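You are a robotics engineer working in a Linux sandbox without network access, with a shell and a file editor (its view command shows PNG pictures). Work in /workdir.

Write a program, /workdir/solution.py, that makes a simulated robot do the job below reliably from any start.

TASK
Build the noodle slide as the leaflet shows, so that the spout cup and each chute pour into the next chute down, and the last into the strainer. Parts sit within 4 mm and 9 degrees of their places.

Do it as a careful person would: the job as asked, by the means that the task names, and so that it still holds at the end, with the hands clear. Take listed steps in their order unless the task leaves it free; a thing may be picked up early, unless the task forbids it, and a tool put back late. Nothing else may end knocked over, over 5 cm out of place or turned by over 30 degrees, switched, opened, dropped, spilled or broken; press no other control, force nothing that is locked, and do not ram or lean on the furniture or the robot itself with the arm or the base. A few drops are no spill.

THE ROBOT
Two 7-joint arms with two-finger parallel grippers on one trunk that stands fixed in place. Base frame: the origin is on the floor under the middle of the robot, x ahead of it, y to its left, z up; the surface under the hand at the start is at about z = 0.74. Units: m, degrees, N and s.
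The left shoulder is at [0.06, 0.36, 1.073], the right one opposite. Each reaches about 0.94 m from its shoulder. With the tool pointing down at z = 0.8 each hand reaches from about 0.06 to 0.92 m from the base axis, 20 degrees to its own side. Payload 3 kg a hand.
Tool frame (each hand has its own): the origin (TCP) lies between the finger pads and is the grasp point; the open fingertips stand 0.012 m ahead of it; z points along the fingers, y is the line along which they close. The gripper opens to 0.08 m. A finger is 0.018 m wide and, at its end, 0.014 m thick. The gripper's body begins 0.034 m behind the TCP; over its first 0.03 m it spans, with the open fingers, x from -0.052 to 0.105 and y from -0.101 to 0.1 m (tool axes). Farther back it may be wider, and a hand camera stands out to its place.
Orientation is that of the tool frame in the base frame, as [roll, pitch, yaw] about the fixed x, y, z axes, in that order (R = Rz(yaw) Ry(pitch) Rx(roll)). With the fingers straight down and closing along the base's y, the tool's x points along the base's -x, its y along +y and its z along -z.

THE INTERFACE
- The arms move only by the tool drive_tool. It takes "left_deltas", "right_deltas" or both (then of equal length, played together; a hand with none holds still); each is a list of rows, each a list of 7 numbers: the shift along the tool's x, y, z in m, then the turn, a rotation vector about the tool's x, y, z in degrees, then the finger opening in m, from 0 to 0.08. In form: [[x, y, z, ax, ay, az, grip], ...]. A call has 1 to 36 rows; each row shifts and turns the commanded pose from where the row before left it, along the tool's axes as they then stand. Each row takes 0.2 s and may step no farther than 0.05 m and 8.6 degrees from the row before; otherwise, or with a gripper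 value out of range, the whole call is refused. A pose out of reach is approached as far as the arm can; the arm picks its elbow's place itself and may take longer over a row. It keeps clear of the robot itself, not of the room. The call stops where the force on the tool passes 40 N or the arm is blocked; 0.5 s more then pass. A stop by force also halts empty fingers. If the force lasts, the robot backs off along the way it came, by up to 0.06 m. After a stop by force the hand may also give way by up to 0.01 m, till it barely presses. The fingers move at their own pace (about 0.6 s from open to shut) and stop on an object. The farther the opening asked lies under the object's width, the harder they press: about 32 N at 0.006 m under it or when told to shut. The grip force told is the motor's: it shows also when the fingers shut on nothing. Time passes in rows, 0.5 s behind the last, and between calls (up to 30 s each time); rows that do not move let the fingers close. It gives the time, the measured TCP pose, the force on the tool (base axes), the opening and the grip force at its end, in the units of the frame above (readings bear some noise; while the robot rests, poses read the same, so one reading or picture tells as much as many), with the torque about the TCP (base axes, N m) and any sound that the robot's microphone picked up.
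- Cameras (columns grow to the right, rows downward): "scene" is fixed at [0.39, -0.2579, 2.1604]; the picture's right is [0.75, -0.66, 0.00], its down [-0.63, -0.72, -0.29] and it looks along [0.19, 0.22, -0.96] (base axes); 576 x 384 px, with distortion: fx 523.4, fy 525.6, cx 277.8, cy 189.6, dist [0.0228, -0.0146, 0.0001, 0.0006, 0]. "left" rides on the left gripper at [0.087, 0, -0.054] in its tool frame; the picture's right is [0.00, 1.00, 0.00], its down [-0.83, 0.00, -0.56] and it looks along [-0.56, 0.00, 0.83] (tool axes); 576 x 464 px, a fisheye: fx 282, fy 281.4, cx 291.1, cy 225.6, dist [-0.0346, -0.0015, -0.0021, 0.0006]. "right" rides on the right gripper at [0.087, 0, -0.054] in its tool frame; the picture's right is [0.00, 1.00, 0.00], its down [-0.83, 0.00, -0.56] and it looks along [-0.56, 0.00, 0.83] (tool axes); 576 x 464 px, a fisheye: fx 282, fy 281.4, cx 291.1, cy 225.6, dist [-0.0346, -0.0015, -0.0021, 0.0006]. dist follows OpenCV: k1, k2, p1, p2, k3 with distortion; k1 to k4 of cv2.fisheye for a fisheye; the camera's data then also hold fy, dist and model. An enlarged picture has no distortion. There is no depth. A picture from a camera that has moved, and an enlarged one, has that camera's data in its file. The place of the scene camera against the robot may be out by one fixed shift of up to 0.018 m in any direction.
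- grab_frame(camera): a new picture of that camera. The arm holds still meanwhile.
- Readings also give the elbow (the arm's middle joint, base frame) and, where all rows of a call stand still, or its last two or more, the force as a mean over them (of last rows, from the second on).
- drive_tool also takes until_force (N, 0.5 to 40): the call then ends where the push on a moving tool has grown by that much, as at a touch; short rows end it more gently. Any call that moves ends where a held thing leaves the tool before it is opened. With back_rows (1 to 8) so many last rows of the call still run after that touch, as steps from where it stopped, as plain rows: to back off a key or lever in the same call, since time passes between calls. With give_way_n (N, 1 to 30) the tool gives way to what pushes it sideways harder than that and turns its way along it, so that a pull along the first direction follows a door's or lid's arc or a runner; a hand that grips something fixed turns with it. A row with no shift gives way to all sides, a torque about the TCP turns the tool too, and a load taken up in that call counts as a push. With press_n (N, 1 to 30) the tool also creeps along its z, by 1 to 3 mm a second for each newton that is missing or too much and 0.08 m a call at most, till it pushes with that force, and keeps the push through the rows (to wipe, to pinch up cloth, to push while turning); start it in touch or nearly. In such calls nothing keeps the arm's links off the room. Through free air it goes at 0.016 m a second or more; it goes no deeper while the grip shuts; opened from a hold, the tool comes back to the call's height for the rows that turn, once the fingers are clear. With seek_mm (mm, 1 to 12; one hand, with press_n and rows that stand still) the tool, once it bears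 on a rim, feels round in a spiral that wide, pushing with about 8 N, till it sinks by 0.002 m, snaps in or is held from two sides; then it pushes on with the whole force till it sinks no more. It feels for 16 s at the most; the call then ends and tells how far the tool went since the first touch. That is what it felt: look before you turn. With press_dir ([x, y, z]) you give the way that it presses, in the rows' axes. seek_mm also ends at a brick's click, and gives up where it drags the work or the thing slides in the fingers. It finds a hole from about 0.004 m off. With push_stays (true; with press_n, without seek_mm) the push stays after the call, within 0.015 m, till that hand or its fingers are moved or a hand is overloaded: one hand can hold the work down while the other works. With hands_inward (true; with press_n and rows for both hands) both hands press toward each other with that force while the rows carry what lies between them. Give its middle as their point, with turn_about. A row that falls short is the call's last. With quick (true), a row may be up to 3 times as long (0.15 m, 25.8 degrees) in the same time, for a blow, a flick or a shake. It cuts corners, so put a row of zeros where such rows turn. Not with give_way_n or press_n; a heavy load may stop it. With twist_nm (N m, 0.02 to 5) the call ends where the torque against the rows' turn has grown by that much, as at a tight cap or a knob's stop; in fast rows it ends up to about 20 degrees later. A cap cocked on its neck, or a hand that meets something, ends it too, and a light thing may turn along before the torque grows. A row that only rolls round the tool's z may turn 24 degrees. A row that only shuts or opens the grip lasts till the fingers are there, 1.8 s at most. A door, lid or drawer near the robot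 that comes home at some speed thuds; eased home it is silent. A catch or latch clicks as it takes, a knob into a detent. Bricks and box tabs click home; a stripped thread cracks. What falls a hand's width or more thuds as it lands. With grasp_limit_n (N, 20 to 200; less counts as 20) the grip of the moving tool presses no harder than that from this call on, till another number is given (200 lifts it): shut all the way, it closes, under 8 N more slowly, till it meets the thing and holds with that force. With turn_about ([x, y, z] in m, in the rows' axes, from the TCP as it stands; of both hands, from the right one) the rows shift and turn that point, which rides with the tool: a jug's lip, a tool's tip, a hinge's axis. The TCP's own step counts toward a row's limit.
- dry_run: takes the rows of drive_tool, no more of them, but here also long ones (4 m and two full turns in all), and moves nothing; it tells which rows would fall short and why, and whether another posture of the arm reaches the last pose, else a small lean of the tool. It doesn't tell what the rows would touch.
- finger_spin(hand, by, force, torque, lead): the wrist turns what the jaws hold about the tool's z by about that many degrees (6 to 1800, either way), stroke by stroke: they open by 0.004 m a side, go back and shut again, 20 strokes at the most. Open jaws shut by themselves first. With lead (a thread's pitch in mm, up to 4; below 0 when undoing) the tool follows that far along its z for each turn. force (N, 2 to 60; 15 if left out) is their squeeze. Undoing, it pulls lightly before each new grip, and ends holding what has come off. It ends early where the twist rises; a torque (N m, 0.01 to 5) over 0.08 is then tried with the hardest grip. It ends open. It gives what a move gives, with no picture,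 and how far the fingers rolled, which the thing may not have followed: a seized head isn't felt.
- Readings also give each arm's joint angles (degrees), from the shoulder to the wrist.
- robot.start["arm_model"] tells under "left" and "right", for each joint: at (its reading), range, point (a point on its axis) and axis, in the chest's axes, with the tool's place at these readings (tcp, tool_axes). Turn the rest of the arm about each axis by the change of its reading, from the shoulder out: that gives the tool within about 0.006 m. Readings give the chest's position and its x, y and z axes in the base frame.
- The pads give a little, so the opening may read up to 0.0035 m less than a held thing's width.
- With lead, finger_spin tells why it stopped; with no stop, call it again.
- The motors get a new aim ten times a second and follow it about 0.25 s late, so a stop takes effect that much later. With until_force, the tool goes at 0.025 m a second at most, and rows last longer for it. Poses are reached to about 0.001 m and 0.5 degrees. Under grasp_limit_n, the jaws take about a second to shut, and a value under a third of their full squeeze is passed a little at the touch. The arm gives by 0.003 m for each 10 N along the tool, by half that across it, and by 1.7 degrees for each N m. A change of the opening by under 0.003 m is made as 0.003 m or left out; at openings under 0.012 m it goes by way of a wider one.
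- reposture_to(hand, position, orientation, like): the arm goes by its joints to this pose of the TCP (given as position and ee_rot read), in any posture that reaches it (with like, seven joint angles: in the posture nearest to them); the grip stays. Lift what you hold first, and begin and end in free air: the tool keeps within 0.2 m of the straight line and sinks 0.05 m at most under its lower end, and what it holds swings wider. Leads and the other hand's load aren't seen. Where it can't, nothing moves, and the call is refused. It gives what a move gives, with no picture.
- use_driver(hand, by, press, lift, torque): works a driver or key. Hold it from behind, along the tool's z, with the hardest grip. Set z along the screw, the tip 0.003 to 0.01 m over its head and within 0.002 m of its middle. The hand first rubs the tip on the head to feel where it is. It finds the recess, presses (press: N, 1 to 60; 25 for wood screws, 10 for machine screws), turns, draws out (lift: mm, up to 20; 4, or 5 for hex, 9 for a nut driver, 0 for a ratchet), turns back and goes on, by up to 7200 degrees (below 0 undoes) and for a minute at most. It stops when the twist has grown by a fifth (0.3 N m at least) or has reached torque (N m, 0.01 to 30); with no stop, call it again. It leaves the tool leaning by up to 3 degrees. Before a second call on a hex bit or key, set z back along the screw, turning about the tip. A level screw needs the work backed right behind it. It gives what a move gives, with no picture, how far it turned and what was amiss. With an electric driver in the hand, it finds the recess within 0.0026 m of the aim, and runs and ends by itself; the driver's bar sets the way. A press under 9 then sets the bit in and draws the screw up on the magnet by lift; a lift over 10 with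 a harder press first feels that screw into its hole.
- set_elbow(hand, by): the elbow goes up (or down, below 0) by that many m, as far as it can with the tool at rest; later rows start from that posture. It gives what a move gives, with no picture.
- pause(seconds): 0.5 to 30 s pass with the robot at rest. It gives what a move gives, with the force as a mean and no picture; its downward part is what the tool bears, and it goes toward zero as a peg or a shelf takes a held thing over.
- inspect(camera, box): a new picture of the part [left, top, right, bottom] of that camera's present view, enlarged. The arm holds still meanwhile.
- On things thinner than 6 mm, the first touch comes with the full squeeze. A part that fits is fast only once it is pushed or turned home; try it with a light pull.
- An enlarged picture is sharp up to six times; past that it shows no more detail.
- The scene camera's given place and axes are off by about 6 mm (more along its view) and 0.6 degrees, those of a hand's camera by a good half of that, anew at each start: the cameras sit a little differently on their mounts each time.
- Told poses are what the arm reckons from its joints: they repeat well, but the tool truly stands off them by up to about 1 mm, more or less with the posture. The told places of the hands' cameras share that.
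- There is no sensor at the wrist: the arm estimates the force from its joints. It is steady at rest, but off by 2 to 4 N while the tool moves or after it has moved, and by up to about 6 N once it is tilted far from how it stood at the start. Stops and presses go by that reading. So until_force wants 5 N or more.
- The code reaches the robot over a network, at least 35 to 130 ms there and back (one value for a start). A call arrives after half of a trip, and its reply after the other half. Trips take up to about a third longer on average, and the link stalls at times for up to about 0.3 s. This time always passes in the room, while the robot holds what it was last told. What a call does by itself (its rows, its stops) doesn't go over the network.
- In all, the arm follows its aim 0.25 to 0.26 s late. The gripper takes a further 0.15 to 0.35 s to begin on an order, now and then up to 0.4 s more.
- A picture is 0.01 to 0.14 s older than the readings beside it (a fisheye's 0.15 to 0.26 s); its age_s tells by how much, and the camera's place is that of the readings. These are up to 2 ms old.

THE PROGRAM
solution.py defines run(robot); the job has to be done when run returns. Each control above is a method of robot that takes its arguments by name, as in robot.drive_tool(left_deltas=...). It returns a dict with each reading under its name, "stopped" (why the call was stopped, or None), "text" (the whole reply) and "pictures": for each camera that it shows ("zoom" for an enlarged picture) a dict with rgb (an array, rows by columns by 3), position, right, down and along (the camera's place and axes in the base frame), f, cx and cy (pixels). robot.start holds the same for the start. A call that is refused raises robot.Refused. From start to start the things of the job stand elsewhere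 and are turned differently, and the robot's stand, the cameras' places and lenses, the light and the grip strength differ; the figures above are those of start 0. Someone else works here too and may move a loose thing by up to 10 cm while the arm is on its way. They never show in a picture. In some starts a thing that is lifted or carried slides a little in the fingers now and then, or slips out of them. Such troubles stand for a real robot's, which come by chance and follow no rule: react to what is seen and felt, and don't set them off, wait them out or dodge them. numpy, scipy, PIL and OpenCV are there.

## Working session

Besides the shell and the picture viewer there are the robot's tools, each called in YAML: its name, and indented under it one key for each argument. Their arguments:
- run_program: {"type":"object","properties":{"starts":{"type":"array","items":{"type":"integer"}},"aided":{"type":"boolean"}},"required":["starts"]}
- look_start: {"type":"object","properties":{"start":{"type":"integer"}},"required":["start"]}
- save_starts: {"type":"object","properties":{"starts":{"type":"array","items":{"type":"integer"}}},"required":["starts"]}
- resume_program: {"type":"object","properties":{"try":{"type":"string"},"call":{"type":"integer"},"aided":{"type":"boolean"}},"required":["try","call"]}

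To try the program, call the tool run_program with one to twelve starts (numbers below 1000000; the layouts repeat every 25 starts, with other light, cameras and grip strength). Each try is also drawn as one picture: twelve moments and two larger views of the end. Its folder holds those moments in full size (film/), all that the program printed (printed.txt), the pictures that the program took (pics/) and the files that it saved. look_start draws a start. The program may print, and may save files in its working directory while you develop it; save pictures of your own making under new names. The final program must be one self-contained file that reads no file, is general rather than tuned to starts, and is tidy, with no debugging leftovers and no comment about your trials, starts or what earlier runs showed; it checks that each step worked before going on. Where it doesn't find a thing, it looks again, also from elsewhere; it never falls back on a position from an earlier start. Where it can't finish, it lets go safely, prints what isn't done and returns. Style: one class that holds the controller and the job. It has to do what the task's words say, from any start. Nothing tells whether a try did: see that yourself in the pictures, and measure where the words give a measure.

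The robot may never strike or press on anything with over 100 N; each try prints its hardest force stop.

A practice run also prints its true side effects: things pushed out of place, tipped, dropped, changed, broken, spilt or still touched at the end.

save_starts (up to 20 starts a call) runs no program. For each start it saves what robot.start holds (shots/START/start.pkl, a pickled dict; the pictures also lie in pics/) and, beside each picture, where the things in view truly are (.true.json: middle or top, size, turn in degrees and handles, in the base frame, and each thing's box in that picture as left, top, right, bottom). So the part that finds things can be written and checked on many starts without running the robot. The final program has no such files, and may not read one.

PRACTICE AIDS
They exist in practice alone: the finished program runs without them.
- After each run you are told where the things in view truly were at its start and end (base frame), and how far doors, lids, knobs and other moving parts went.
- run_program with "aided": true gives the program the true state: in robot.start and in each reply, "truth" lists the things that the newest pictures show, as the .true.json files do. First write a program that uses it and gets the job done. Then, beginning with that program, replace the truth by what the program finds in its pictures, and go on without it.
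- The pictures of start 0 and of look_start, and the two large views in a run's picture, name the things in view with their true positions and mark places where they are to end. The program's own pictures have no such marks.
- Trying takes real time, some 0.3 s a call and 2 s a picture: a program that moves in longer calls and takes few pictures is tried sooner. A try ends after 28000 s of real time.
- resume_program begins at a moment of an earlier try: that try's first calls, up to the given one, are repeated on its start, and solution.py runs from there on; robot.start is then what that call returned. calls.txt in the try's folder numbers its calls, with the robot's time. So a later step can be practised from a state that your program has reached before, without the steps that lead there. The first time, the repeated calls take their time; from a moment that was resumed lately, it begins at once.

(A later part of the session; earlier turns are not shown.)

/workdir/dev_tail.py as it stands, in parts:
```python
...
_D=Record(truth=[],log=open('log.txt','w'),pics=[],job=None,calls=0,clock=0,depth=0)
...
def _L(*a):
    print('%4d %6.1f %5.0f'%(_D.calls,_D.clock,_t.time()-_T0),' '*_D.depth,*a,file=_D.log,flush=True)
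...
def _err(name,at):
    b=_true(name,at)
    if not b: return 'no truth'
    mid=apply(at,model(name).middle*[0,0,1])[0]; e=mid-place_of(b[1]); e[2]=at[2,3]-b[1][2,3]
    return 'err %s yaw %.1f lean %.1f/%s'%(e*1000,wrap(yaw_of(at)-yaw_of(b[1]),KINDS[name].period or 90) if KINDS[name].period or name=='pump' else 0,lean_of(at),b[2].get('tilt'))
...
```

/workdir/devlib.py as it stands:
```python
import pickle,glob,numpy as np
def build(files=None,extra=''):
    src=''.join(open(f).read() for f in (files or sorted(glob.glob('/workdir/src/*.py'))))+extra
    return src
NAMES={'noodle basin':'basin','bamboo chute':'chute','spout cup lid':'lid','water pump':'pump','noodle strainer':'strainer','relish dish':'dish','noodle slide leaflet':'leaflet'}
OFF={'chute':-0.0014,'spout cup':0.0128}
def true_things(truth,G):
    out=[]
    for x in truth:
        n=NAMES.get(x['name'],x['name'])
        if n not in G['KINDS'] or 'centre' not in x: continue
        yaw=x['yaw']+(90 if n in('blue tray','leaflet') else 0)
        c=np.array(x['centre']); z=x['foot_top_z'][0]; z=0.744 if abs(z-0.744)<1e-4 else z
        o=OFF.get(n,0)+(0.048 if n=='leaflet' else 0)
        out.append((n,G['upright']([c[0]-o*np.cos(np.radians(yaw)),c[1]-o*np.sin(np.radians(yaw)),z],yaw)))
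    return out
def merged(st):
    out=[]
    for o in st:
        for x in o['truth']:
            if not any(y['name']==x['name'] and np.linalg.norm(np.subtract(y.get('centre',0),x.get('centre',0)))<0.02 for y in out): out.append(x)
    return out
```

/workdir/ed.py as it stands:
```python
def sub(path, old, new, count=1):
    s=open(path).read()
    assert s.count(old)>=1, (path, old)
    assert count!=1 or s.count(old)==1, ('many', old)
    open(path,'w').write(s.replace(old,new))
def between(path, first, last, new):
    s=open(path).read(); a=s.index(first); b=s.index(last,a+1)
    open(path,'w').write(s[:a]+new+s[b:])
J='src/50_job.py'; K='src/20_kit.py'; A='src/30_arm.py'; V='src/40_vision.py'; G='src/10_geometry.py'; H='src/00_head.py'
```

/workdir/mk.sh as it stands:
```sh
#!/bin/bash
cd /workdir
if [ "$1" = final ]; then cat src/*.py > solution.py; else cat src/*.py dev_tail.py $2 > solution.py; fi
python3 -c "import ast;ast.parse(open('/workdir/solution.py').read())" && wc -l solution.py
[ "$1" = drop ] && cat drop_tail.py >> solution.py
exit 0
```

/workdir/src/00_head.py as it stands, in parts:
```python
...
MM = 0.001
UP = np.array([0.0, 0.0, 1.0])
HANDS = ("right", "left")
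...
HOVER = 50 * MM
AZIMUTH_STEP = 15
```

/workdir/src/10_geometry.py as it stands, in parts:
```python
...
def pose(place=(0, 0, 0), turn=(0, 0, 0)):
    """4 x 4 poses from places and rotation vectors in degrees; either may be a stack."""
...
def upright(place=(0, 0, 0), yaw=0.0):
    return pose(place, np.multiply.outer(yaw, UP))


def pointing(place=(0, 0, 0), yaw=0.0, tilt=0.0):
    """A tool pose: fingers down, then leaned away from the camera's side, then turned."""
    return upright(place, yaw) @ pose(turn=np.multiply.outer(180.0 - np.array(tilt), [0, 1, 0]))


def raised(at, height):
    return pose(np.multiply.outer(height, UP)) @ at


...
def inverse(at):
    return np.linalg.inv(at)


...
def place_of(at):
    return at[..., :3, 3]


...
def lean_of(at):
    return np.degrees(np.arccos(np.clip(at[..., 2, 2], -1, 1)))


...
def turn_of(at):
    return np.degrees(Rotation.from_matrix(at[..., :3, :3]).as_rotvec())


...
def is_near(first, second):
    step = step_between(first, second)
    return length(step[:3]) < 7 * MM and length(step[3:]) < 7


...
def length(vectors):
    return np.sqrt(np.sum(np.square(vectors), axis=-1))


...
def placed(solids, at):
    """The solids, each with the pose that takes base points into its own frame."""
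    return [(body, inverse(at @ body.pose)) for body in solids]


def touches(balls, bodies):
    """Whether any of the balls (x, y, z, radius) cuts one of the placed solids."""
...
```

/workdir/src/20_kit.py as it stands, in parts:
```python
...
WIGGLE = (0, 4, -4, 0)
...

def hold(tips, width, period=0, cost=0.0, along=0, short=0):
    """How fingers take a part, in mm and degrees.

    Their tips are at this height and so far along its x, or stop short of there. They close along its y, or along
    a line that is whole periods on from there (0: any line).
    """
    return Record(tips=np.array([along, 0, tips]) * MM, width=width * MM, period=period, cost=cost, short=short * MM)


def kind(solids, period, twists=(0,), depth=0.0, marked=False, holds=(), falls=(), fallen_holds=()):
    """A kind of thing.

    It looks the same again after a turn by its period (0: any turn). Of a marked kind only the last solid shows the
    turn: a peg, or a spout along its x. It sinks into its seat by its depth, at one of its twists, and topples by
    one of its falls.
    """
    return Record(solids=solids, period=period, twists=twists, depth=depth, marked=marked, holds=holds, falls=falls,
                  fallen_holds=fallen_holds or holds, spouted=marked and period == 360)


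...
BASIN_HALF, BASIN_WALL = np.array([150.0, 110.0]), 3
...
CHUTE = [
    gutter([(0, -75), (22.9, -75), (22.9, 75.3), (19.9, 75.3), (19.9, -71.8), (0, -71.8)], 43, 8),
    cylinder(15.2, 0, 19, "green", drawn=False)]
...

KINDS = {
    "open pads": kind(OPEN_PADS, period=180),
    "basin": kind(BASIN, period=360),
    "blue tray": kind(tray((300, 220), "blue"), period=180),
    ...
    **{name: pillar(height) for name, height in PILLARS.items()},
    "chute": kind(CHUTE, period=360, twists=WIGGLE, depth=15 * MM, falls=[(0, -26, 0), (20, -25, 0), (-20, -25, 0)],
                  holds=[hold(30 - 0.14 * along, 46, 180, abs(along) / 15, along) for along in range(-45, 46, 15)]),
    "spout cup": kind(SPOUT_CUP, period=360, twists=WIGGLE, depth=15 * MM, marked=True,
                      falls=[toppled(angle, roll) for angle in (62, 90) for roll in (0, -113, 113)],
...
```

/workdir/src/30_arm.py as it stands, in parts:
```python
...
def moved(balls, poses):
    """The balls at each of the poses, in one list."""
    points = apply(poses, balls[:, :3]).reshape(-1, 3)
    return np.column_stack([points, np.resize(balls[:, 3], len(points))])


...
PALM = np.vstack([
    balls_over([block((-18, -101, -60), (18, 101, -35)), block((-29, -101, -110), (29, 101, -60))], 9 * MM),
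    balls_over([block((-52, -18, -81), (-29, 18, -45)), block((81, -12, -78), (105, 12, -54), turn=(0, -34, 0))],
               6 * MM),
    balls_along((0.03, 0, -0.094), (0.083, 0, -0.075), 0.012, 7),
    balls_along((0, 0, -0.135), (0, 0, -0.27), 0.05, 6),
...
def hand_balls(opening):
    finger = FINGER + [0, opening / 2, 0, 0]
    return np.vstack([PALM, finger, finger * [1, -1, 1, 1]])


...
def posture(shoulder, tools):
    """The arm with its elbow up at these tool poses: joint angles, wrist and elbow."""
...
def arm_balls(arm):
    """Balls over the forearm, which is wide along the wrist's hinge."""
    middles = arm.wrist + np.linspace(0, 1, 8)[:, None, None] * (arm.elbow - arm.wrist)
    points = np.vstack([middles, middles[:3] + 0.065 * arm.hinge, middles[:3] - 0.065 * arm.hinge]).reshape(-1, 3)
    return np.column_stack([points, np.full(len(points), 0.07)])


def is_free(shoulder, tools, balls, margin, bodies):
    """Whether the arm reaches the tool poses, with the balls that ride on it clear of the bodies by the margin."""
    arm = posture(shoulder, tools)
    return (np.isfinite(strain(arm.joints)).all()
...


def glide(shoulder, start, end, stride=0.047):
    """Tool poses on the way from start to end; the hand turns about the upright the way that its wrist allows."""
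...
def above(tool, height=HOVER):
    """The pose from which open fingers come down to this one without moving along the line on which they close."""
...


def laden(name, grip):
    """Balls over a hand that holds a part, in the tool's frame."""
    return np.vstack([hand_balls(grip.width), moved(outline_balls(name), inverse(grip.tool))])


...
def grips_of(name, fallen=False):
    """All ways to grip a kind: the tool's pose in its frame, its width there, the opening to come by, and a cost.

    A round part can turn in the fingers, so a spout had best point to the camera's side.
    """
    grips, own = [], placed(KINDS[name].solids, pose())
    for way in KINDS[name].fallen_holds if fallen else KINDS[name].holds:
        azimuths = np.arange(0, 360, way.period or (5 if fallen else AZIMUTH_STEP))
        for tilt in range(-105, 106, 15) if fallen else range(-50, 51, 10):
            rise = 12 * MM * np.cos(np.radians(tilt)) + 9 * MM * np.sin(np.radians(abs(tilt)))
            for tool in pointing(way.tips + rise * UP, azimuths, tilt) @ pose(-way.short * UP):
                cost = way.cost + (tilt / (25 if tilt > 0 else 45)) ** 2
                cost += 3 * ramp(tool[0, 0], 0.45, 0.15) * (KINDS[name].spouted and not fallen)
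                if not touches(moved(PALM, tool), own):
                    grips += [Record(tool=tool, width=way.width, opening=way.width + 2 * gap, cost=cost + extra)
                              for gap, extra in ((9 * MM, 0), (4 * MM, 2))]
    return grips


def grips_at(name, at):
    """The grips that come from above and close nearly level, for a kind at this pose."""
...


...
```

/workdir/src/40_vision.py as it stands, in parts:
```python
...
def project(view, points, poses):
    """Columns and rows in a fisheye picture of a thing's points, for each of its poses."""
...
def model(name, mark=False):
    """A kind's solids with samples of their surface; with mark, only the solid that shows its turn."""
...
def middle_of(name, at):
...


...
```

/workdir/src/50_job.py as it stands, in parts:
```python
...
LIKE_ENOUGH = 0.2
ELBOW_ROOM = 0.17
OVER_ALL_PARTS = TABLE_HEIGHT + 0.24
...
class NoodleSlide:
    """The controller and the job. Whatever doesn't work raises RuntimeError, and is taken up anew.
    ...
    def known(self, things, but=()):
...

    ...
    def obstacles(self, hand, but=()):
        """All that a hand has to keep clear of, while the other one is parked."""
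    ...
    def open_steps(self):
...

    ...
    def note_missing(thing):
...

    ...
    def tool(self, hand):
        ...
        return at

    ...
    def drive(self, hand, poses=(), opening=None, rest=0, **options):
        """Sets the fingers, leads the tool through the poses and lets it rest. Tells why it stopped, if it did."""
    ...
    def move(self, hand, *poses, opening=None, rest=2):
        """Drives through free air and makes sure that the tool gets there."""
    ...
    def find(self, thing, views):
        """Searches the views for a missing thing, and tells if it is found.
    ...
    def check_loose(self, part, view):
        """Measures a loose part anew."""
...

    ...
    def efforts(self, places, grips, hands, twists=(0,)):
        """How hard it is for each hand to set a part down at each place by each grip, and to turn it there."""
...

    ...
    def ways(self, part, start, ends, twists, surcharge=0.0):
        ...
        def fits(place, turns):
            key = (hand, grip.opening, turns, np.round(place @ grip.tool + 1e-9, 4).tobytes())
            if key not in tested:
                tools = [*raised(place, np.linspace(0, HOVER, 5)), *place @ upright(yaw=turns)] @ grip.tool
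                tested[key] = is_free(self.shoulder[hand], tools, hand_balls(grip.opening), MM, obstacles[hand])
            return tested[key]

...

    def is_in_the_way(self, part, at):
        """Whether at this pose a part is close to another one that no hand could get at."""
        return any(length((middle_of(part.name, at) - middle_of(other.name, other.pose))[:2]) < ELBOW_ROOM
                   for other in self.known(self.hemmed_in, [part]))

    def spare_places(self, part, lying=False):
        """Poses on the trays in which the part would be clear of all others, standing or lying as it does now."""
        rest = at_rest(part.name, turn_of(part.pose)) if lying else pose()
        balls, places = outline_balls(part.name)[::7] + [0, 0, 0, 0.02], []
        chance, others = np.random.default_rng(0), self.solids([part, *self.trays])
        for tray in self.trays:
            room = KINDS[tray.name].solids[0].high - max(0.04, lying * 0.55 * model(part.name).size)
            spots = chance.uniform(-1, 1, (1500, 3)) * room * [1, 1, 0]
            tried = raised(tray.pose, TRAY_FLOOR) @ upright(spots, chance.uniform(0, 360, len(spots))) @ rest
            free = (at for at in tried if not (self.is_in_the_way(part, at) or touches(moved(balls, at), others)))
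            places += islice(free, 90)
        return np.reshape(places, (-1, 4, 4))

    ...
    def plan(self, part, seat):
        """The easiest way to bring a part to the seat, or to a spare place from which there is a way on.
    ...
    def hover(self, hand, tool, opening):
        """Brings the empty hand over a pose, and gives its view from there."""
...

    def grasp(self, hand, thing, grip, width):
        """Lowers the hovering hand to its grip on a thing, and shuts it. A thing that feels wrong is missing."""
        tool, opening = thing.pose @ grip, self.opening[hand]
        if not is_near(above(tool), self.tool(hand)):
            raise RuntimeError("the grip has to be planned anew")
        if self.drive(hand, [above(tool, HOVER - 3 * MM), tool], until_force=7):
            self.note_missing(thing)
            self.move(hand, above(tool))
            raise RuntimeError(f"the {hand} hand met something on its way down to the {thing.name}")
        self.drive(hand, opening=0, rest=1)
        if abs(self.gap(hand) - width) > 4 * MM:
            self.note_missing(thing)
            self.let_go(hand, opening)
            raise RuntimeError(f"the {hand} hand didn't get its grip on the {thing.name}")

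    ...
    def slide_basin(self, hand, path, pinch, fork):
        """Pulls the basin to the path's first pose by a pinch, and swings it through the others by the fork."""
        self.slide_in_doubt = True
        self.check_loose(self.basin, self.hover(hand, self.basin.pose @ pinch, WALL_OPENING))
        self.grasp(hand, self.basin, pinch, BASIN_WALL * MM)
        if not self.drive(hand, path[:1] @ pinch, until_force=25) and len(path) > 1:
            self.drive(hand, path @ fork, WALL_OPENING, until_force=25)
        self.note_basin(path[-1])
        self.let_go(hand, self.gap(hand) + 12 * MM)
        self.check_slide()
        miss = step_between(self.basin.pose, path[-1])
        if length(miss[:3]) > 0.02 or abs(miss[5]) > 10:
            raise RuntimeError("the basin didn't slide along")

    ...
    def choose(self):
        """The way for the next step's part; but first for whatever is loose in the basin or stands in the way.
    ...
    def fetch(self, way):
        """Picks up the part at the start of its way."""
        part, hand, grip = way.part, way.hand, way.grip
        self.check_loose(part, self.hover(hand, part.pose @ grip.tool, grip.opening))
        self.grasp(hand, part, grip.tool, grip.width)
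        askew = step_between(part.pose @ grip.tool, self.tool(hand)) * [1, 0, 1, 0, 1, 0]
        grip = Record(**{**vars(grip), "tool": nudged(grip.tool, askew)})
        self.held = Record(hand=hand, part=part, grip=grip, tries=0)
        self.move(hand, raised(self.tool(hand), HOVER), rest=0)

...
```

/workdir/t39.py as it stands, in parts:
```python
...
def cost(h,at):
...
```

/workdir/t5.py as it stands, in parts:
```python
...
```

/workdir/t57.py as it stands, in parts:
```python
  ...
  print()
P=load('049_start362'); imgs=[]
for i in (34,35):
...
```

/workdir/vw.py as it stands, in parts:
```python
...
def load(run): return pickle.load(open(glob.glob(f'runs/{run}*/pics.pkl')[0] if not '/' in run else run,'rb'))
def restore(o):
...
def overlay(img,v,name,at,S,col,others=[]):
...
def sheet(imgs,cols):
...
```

View /workdir/v/a.png

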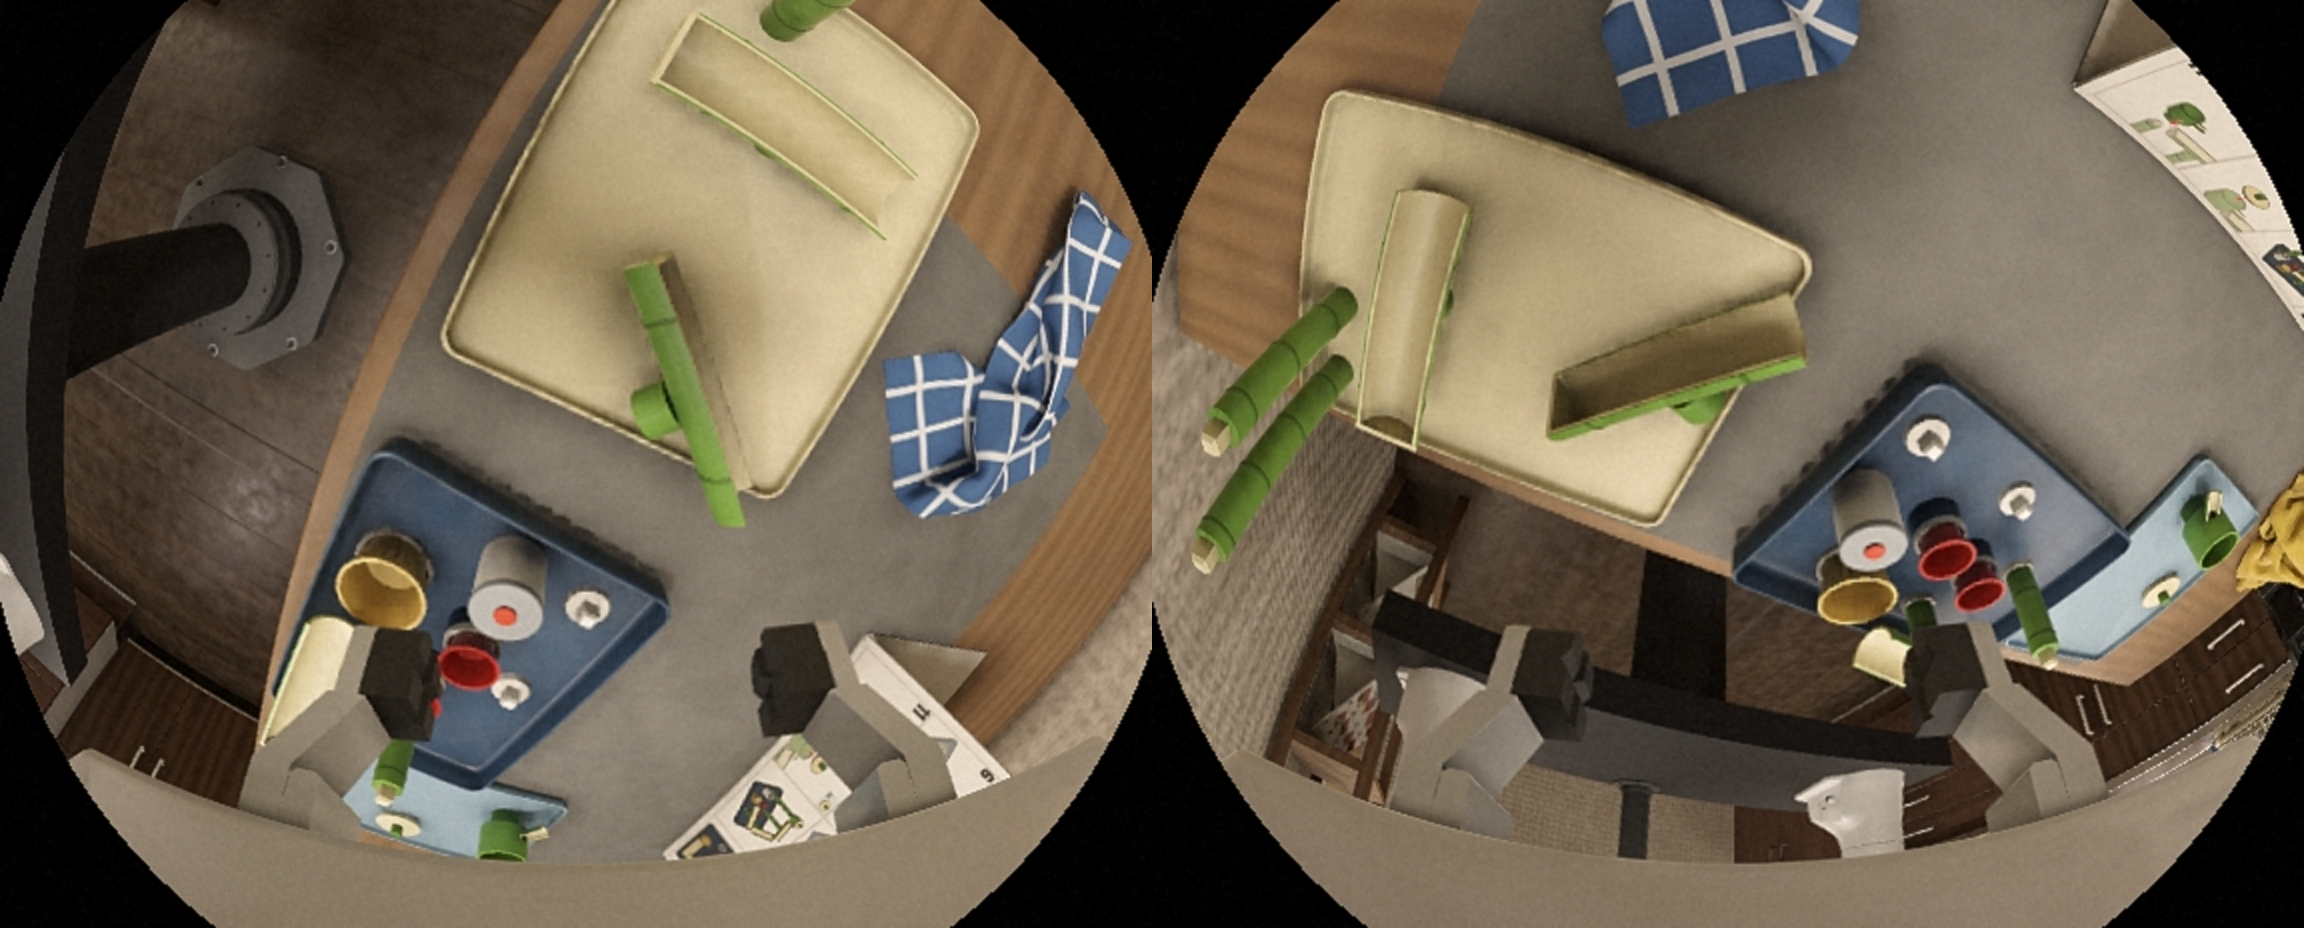

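```bash
cd /workdir && cp -r src src_old9 && cat > e14.py <<'E'
from ed import *
between(K,"def hold(","def kind(",'''def hold(tips, width, period=0, cost=0.0, along=0, short=0, turn=(0, 0, 0), lead=0):
    """How fingers take a part, in mm and degrees.

    Their tips are at this height and so far along its x, or stop short of there. They close along its y after the
    turn, or along a line that is whole periods on from there (0: any line). They come from above, but for the lead,
    which they go along their own length.
    """
    return Record(tips=pose(np.array([along, 0, tips]) * MM, turn), width=width * MM, period=period, cost=cost,
                  short=short * MM, lead=lead * MM)


''')
sub(K,'''    one of its falls.
''','''    one of its falls; lying, it may have more holds than standing.
''')
sub(K,"fallen_holds=fallen_holds or holds,","fallen_holds=fallen_holds or holds,")
sub(K,'''    "chute": kind(CHUTE, period=360, twists=WIGGLE, depth=15 * MM, falls=[(0, -26, 0), (20, -25, 0), (-20, -25, 0)],
                  holds=[hold(30 - 0.14 * along, 46, 180, abs(along) / 15, along) for along in range(-45, 46, 15)]),
''','''    "chute": kind(CHUTE, period=360, twists=WIGGLE, depth=15 * MM, holds=GUTTER_HOLDS,
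                  falls=[(0, -26, 0), (20, -25, 0), (-20, -25, 0), (76, -2, 0), (-76, -2, 0)],
                  fallen_holds=[*GUTTER_HOLDS, END_WALL_HOLD]),
''')
sub(K,"lying, it may have more holds than standing.","lying, it may have other holds than standing.")
sub(K,'''
KINDS = {
''','''GUTTER_HOLDS = [hold(30 - 0.14 * along, 46, 180, abs(along) / 15, along) for along in range(-45, 46, 15)]
END_WALL_HOLD = hold(38.9, 3.2, 180, along=-74.7, turn=turn_of(pose(turn=(0, 8, 0)) @ upright(yaw=90)), lead=25)

KINDS = {
''')
sub(A,'''        azimuths = np.arange(0, 360, way.period or (5 if fallen else AZIMUTH_STEP))
''','''        azimuths = np.arange(0, 360, way.period or (5 if fallen else AZIMUTH_STEP))
        balls = hand_balls(way.width + 12 * MM) if fallen else PALM
''')
sub(A,"in pointing(way.tips + rise * UP, azimuths, tilt) @ pose(-way.short * UP):","in way.tips @ pointing(rise * UP, azimuths, tilt) @ pose(-way.short * UP):")
sub(A,'''                if not touches(moved(PALM, tool), own):
                    grips += [Record(tool=tool, width=way.width, opening=way.width + 2 * gap, cost=cost + extra)
                              for gap, extra in ((9 * MM, 0), (4 * MM, 2))]
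''','''                if not touches(moved(balls, tool), own):
                    grips += [Record(tool=tool, entry=tool @ pose(-way.lead * UP), width=way.width,
                                     opening=way.width + 2 * gap, cost=cost + extra)
                              for gap, extra in ((9 * MM, 0), (4 * MM, 2))]
''')
sub(A,'''    """All ways to grip a kind: the tool's pose in its frame, its width there, the opening to come by, and a cost.
''','''    """All ways to grip a kind: the tool's pose and its entry, in the kind's frame, the width, an opening and a cost.
''')
sub(J,'''                tools = [*raised(place, np.linspace(0, HOVER, 5)), *place @ upright(yaw=turns)] @ grip.tool
''','''                tools = np.vstack([raised(place, np.linspace(0, HOVER, 5)) @ grip.entry,
                                   place @ upright(yaw=turns) @ grip.tool])
''')
between(J,"    def grasp(","            self.note_missing(thing)\n            self.move(hand, above(tool))",'''    def grasp(self, hand, thing, grips, width):
        """Lowers the hovering hand through these poses on a thing, and shuts it. What feels wrong is missing."""
        tools, opening = thing.pose @ grips, self.opening[hand]
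        if not is_near(above(tools[0]), self.tool(hand)):
            raise RuntimeError("the grip has to be planned anew")
        if self.drive(hand, [above(tools[0], HOVER - 3 * MM), *tools], until_force=7):
''')
sub(J,"            self.move(hand, above(tool))\n            raise","            self.move(hand, above(tools[0]))\n            raise")
sub(J,"self.grasp(hand, self.basin, pinch, BASIN_WALL * MM)","self.grasp(hand, self.basin, [pinch], BASIN_WALL * MM)")
sub(J,'''        self.check_loose(part, self.hover(hand, part.pose @ grip.tool, grip.opening))
        self.grasp(hand, part, grip.tool, grip.width)
''','''        self.check_loose(part, self.hover(hand, part.pose @ grip.entry, grip.opening))
        self.grasp(hand, part, [grip.entry, grip.tool][np.allclose(grip.entry, grip.tool):], grip.width)
''')
E
python3 e14.py && grep -n "def drive" -A14 src/50_job.py
```

```text
130:    def drive(self, hand, poses=(), opening=None, rest=0, **options):
131-        """Sets the fingers, leads the tool through the poses and lets it rest. Tells why it stopped, if it did."""
132-        track = [self.tool(hand)]
133-        if opening is not None:
134-            self.opening[hand] = float(min(opening, WIDE_OPEN))
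135-            track.append(track[0])
136-        for index, at in enumerate(poses):
137-            track += [*track[-1:] * (index > 0), *glide(self.shoulder[hand], track[-1], at)]
138-        track = np.array(track + track[-1:] * rest)
139-        rows = np.column_stack([step_between(track[:-1], track[1:]), np.full(len(track) - 1, self.opening[hand])])
140-        for first in range(0, len(rows), 36):
141-            self.command(self.robot.drive_tool, **{hand + "_deltas": rows[first:first + 36].tolist()}, **options)
142-            if self.reading["stopped"]:
143-                break
144-        return self.reading["stopped"]
```

```bash
cd /workdir && cat > e15.py <<'E'
from ed import *
sub(A,'''                    grips += [Record(tool=tool, entry=tool @ pose(-way.lead * UP), width=way.width,
                                     opening=way.width + 2 * gap, cost=cost + extra)
                              for gap, extra in ((9 * MM, 0), (4 * MM, 2))]
''','''                    grips += [Record(tool=tool, lead=way.lead, width=way.width, opening=way.width + 2 * gap,
                                     cost=cost + extra) for gap, extra in ((9 * MM, 0), (4 * MM, 2))]
''')
sub(A,'''the tool's pose and its entry, in the kind's frame, the width, an opening and a cost.''','''the tool's pose in its frame, the lead, the width, the opening to come by, and a cost.''')
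sub(A,'''def laden(name, grip):''','''def entry(grip):
    """The tool's pose on a part where it leaves the way from above."""
    return grip.tool @ pose(-grip.lead * UP)


def laden(name, grip):''')
sub(J,'''                tools = np.vstack([raised(place, np.linspace(0, HOVER, 5)) @ grip.entry,
                                   place @ upright(yaw=turns) @ grip.tool])
''','''                tools = [*raised(place, np.linspace(0, HOVER, 5)), *place @ upright(yaw=turns)] @ grip.tool
                tools = np.array([*tools, place @ entry(grip)])
''')
sub(J,'''part.pose @ grip.entry, grip.opening))
        self.grasp(hand, part, [grip.entry, grip.tool][np.allclose(grip.entry, grip.tool):], grip.width)
''','''part.pose @ entry(grip), grip.opening))
        self.grasp(hand, part, [entry(grip), grip.tool], grip.width)
''')
E
python3 e15.py && ./mk.sh && awk 'length>120' src/*.py; cat > t58.py <<'E'
from t5 import *
import vw; from t5 import _D,_true,_err
P=load('049_start362'); js=[restore(P[i]) for i in (34,35)]; j=js[-1][0]; _D.truth=P[35]['truth']
part=[p for p in j.parts if p.pose is None][0]; t0=time.time()
print(j.find(part,[v for _,v in js]),_err('chute',part.pose),time.time()-t0)
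for n in KINDS:
    if KINDS[n].falls:
        t0=time.time(); g=grips_of(n,True); print(n,len(g),sorted({int(round(180-lean_of(k.tool))) for k in g}),'%.1fs'%(time.time()-t0))
print([(int(round(180-lean_of(k.tool))),k.width) for k in grips_at('chute',part.pose)])
seat=[s for n,s in j.open_steps() if n=='chute'][0]
t0=time.time(); w=j.plan(part,seat); print(w and (w.hand,w.final,w.effort,lean_of(w.end),lean_of(w.grip.tool),w.grip.width),time.time()-t0)
imgs=[]
for _,v in js:
    img=cv2.resize(v.rgb[...,::-1].copy(),None,fx=4,fy=4,interpolation=cv2.INTER_CUBIC); overlay(img,v,part.name,part.pose,4,(0,0,255))
    c,r=[int(4*x[0]) for x in project(v,middle_of('chute',part.pose)[None],pose())]
    imgs.append(np.pad(img,((400,400),(400,400),(0,0)))[r+50:r+750,c+50:c+750])
sheet(imgs,2)
E
python3 t58.py
```

```text
1891 solution.py
True err [-0.53 -0.29 30.89] yaw 0.3 lean 70.0/71 3.7719929218292236
shortest pillar 8640 [0, 15, 30, 45, 60, 75, 90, 105] 2.1s
short pillar 7472 [0, 15, 30, 45, 60, 75, 90, 105] 2.1s
tall pillar 7056 [0, 15, 30, 45, 60, 75, 90, 105] 1.9s
tallest pillar 6912 [0, 15, 30, 45, 60, 75, 90, 105] 1.9s
chute 234 [0, 8, 15, 17, 30, 31, 45, 46, 60, 75, 90, 105] 0.1s
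spout cup 3656 [0, 15, 30, 45, 60, 75, 90, 105] 1.0s
strainer 1872 [0, 15, 30, 45, 60, 75, 105] 0.5s
dish 2160 [0, 15, 30, 45, 60, 75, 90, 105] 0.5s
pump 6480 [0, 15, 30, 45, 60, 75, 90, 105] 1.6s
[(46, 0.0032), (46, 0.0032), (31, 0.0032), (31, 0.0032), (17, 0.0032), (17, 0.0032), (17, 0.0032), (17, 0.0032), (8, 0.0032), (8, 0.0032), (8, 0.0032), (8, 0.0032), (17, 0.0032), (17, 0.0032), (17, 0.0032), (17, 0.0032), (31, 0.0032), (31, 0.0032), (46, 0.0032), (46, 0.0032)]
None 1.8003413677215576
```

View /workdir/v/a.png

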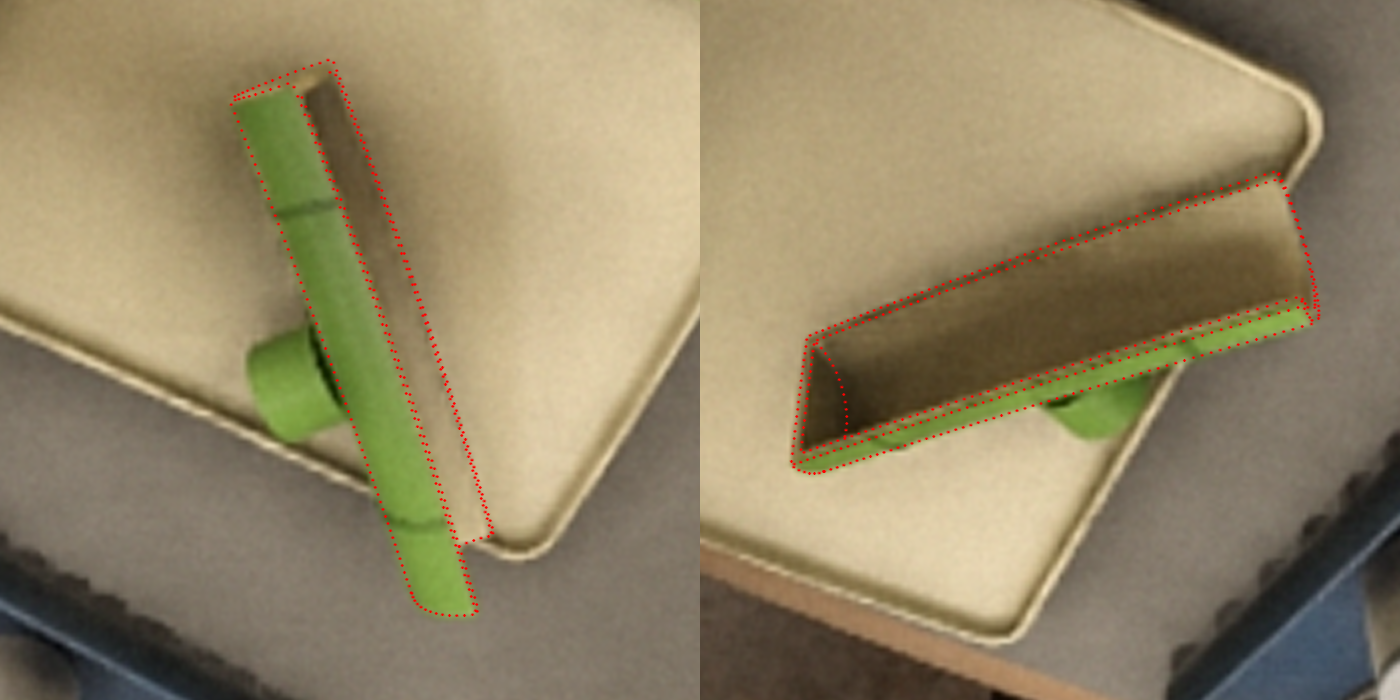

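```bash
cd /workdir && cat > t59.py <<'E'
from t5 import *
import vw; from t5 import _D,_true,_err
P=load('049_start362'); js=[restore(P[i]) for i in (34,35)]; j=js[-1][0]
part=[p for p in j.parts if p.pose is None][0]; j.find(part,[v for _,v in js]); at=part.pose
for j in (j,restore(P[-1])[0]):
    j.held=None
    part=min((p for p in j.parts if p.name=='chute' and p.pose is not None),key=lambda p:length(place_of(p.pose-at))); part.pose=at
    g=grips_at('chute',at)[::2]; e=j.efforts(at[None],g,HANDS)[:,0]
    for k,grip in enumerate(g):
        t=at@grip.tool; ob=j.obstacles('left',[part]); b=hand_balls(grip.opening)
        hit=[th.name for th in j.known(j.things,[part]) if touches(moved(b+[0,0,0,MM],t[None]),placed(KINDS[th.name].solids,th.pose))]
        print(round(180-lean_of(t)),'cam up' if t[2,0]>0 else 'cam dn',e[:,k],is_free(j.shoulder['left'],raised(t,np.linspace(0,HOVER,5)),b,MM,ob),hit,posture(j.shoulder['left'],t).joints.round())
    seat=[s for n,s in j.open_steps() if n=='chute'][0]
    sp=j.spare_places(part); print(len(sp),np.isfinite(j.efforts(sp,g,HANDS)).sum(1))
    w=j.plan(part,seat); print(w and (w.hand,w.final,w.effort,lean_of(w.end),lean_of(w.grip.tool),w.grip.width))
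E
python3 t59.py
```

```text
24 cam dn [ inf 0.51] False ['chute'] [  -5.   39.    0.  109.   27.   50. -155.]
39 cam dn [ inf 0.26] False ['cream tray', 'chute'] [  -9.   46.    0.   98.   30.   68. -158.]
84 cam up [ inf 3.56] False ['cream tray', 'chute', 'tall pillar'] [-16.  83.   0.  45.  45. 125.  30.]
54 cam dn [inf 0.1] False ['cream tray', 'chute'] [ -12.   55.    0.   85.   34.   87. -159.]
69 cam up [inf  0.] False ['cream tray', 'chute', 'tall pillar'] [-14.  66.   0.  69.  38. 105.  23.]
69 cam dn [ inf 0.03] False ['cream tray', 'chute', 'tall pillar'] [ -14.   66.    0.   69.   38.  105. -157.]
54 cam up [ inf 0.18] False ['chute', 'tall pillar'] [-12.  55.   0.  85.  34.  87.  21.]
84 cam dn [ inf 3.69] False ['cream tray', 'chute', 'tall pillar'] [ -16.   83.    0.   45.   45.  125. -150.]
39 cam up [ inf 0.72] False ['chute'] [-9. 46.  0. 98. 30. 68. 22.]
24 cam up [ inf 1.62] False ['chute'] [ -5.  39.   0. 109.  27.  50.  25.]
180 [[84 76 63 73 76 83 54 56 51 56]
 [98 96 87 97 88 86 80 71 71 62]]
None
24 cam dn [ inf 0.51] False [] [  -5.   39.    0.  109.   27.   50. -155.]
39 cam dn [ inf 0.26] False ['cream tray'] [  -9.   46.    0.   98.   30.   68. -158.]
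84 cam up [ inf 3.56] False ['cream tray'] [-16.  83.   0.  45.  45. 125.  30.]
54 cam dn [inf 0.1] False ['cream tray'] [ -12.   55.    0.   85.   34.   87. -159.]
69 cam up [inf  0.] False ['cream tray'] [-14.  66.   0.  69.  38. 105.  23.]
69 cam dn [ inf 0.03] False ['cream tray'] [ -14.   66.    0.   69.   38.  105. -157.]
54 cam up [ inf 0.18] False [] [-12.  55.   0.  85.  34.  87.  21.]
84 cam dn [ inf 3.69] False ['cream tray'] [ -16.   83.    0.   45.   45.  125. -150.]
39 cam up [ inf 0.72] False [] [-9. 46.  0. 98. 30. 68. 22.]
24 cam up [ inf 1.62] False [] [ -5.  39.   0. 109.  27.  50.  25.]
180 [[80 75 62 73 76 83 54 55 48 50]
 [94 89 82 88 88 85 76 75 68 60]]
None
```

```bash
cd /workdir && cat > t59.py <<'E'
from t5 import *
import vw; from t5 import _D,_true,_err
P=load('049_start362'); js=[restore(P[i]) for i in (34,35)]; j=js[-1][0]
part=[p for p in j.parts if p.pose is None][0]; j.find(part,[v for _,v in js]); at=part.pose
for j in (restore(P[-1])[0],):
    j.held=None
    part=min((p for p in j.parts if p.name=='chute' and p.pose is not None),key=lambda p:length(place_of(p.pose-at))); part.pose=at
    g=grips_at('chute',at)[::2]
    for k,grip in enumerate(g):
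        t=raised(at@grip.tool,np.linspace(0,HOVER,5)); ob=j.obstacles('left',[part]); b=hand_balls(grip.opening)
        arm=arm_balls(posture(j.shoulder['left'],t))
        print(round(180-lean_of(t[0])),[[(i,place_of(inverse(x[1])).round(2).tolist()) for i,x in enumerate(ob) if touches(B,[x])] for B in (moved(b+[0,0,0,MM],t),arm)])
E
python3 t59.py
```

```text
24 [[], [(20, [0.56, 0.53, 0.91])]]
39 [[(17, [0.65, 0.42, 0.74])], [(19, [0.56, 0.53, 0.74]), (20, [0.56, 0.53, 0.91])]]
84 [[(17, [0.65, 0.42, 0.74]), (40, [0.92, 0.0, 0.71])], [(19, [0.56, 0.53, 0.74]), (20, [0.56, 0.53, 0.91])]]
54 [[(17, [0.65, 0.42, 0.74]), (40, [0.92, 0.0, 0.71])], [(19, [0.56, 0.53, 0.74]), (20, [0.56, 0.53, 0.91])]]
69 [[(17, [0.65, 0.42, 0.74]), (40, [0.92, 0.0, 0.71])], [(19, [0.56, 0.53, 0.74]), (20, [0.56, 0.53, 0.91])]]
69 [[(17, [0.65, 0.42, 0.74]), (40, [0.92, 0.0, 0.71])], [(19, [0.56, 0.53, 0.74]), (20, [0.56, 0.53, 0.91])]]
54 [[], [(19, [0.56, 0.53, 0.74]), (20, [0.56, 0.53, 0.91])]]
84 [[(17, [0.65, 0.42, 0.74]), (40, [0.92, 0.0, 0.71])], [(19, [0.56, 0.53, 0.74]), (20, [0.56, 0.53, 0.91])]]
39 [[], [(19, [0.56, 0.53, 0.74]), (20, [0.56, 0.53, 0.91])]]
24 [[], [(20, [0.56, 0.53, 0.91])]]
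```

```bash
cd /workdir && python3 - <<'E'
from ed import *
between(J,"    def is_in_the_way(","    def spare_places(",'''    def is_in_the_way(self, part, at):
        """Whether at this pose a part is close, for its height, to another one that no hand could get at."""
        room = ELBOW_ROOM + 2 * model(part.name).middle[2]
        return any(length((middle_of(part.name, at) - middle_of(other.name, other.pose))[:2]) < room
                   for other in self.known(self.hemmed_in, [part]))

''')
sub(J,"ELBOW_ROOM = 0.17","ELBOW_ROOM = 0.13")
E
cat > drop_tail.py <<'E'
_fetch0=NoodleSlide.fetch
def _fetch1(self,way):
    _fetch0(self,way)
    k=int(abs(self.robot.start['left_position'][0])*1e4)
    if not hasattr(_D,'drops'): _D.drops=[1,2,3][k%3]; _D.n=0
    n=self.held.part.name; h=self.held.hand
    if n=='chute' and self.setbacks==0:
        _D.n+=1
        if _D.n!=_D.drops: return
        tool=self.tool(h); a=50
        goals=[raised(tool@pose(turn=(s*a,0,0)),0.04) for s in ((1,-1) if k%2 else (-1,1))]
        goals=[g for g in goals if is_free(self.shoulder[h],glide(self.shoulder[h],tool,g),laden(n,self.held.grip),3*MM,self.obstacles(h))]
        if not goals: _L('##NO DROP',n); _D.drops+=1; return
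        goal=goals[0]
        self.drive(h,[goal],rest=2)
        w=0.08; _L('##DROP',n,a)
        self.robot.r.drive_tool(**{h+'_deltas':[[0,0,0,0,0,0,w],[0,0,0,0,0,0,w],[0,0,0,0,0,0,w],[0,0,-0.045,0,0,0,w],[0,0,-0.01,0,0,0,w],[0,0,0,0,0,0,w],[0,0,0,0,0,0,w],[0,0,0,0,0,0,0.0]]})
        self.drive(h,rest=1)
NoodleSlide.fetch=_fetch1
E
./mk.sh; cat > t59.py <<'E'
from t5 import *
import vw; from t5 import _D,_true,_err
P=load('049_start362'); js=[restore(P[i]) for i in (34,35)]; j=js[-1][0]
part=[p for p in j.parts if p.pose is None][0]; j.find(part,[v for _,v in js]); at=part.pose
j=restore(P[-1])[0]; j.held=None
part=min((p for p in j.parts if p.name=='chute' and p.pose is not None),key=lambda p:length(place_of(p.pose-at))); part.pose=at
for _ in range(3):
    t0=time.time(); w=j.choose(); print(w.part.name,w.hand,place_of(w.end),lean_of(w.end),w.grip.width,w.effort,time.time()-t0); w.part.pose=w.end; w.part.shifts+=1
E
python3 t59.py; ./mk.sh drop
```

```text
1892 solution.py
tallest pillar left [ 0.6  -0.2   0.74] 0.15088734546754057 0.012 0.16000000000000003 2.457218647003174
chute left [0.73 0.37 0.74] 0.1036421195046262 0.0032 5.3910570887106335 1.031564712524414
chute left [0.7  0.03 0.89] 0.0 0.046 0.0 0.08712005615234375
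1892 solution.py
```

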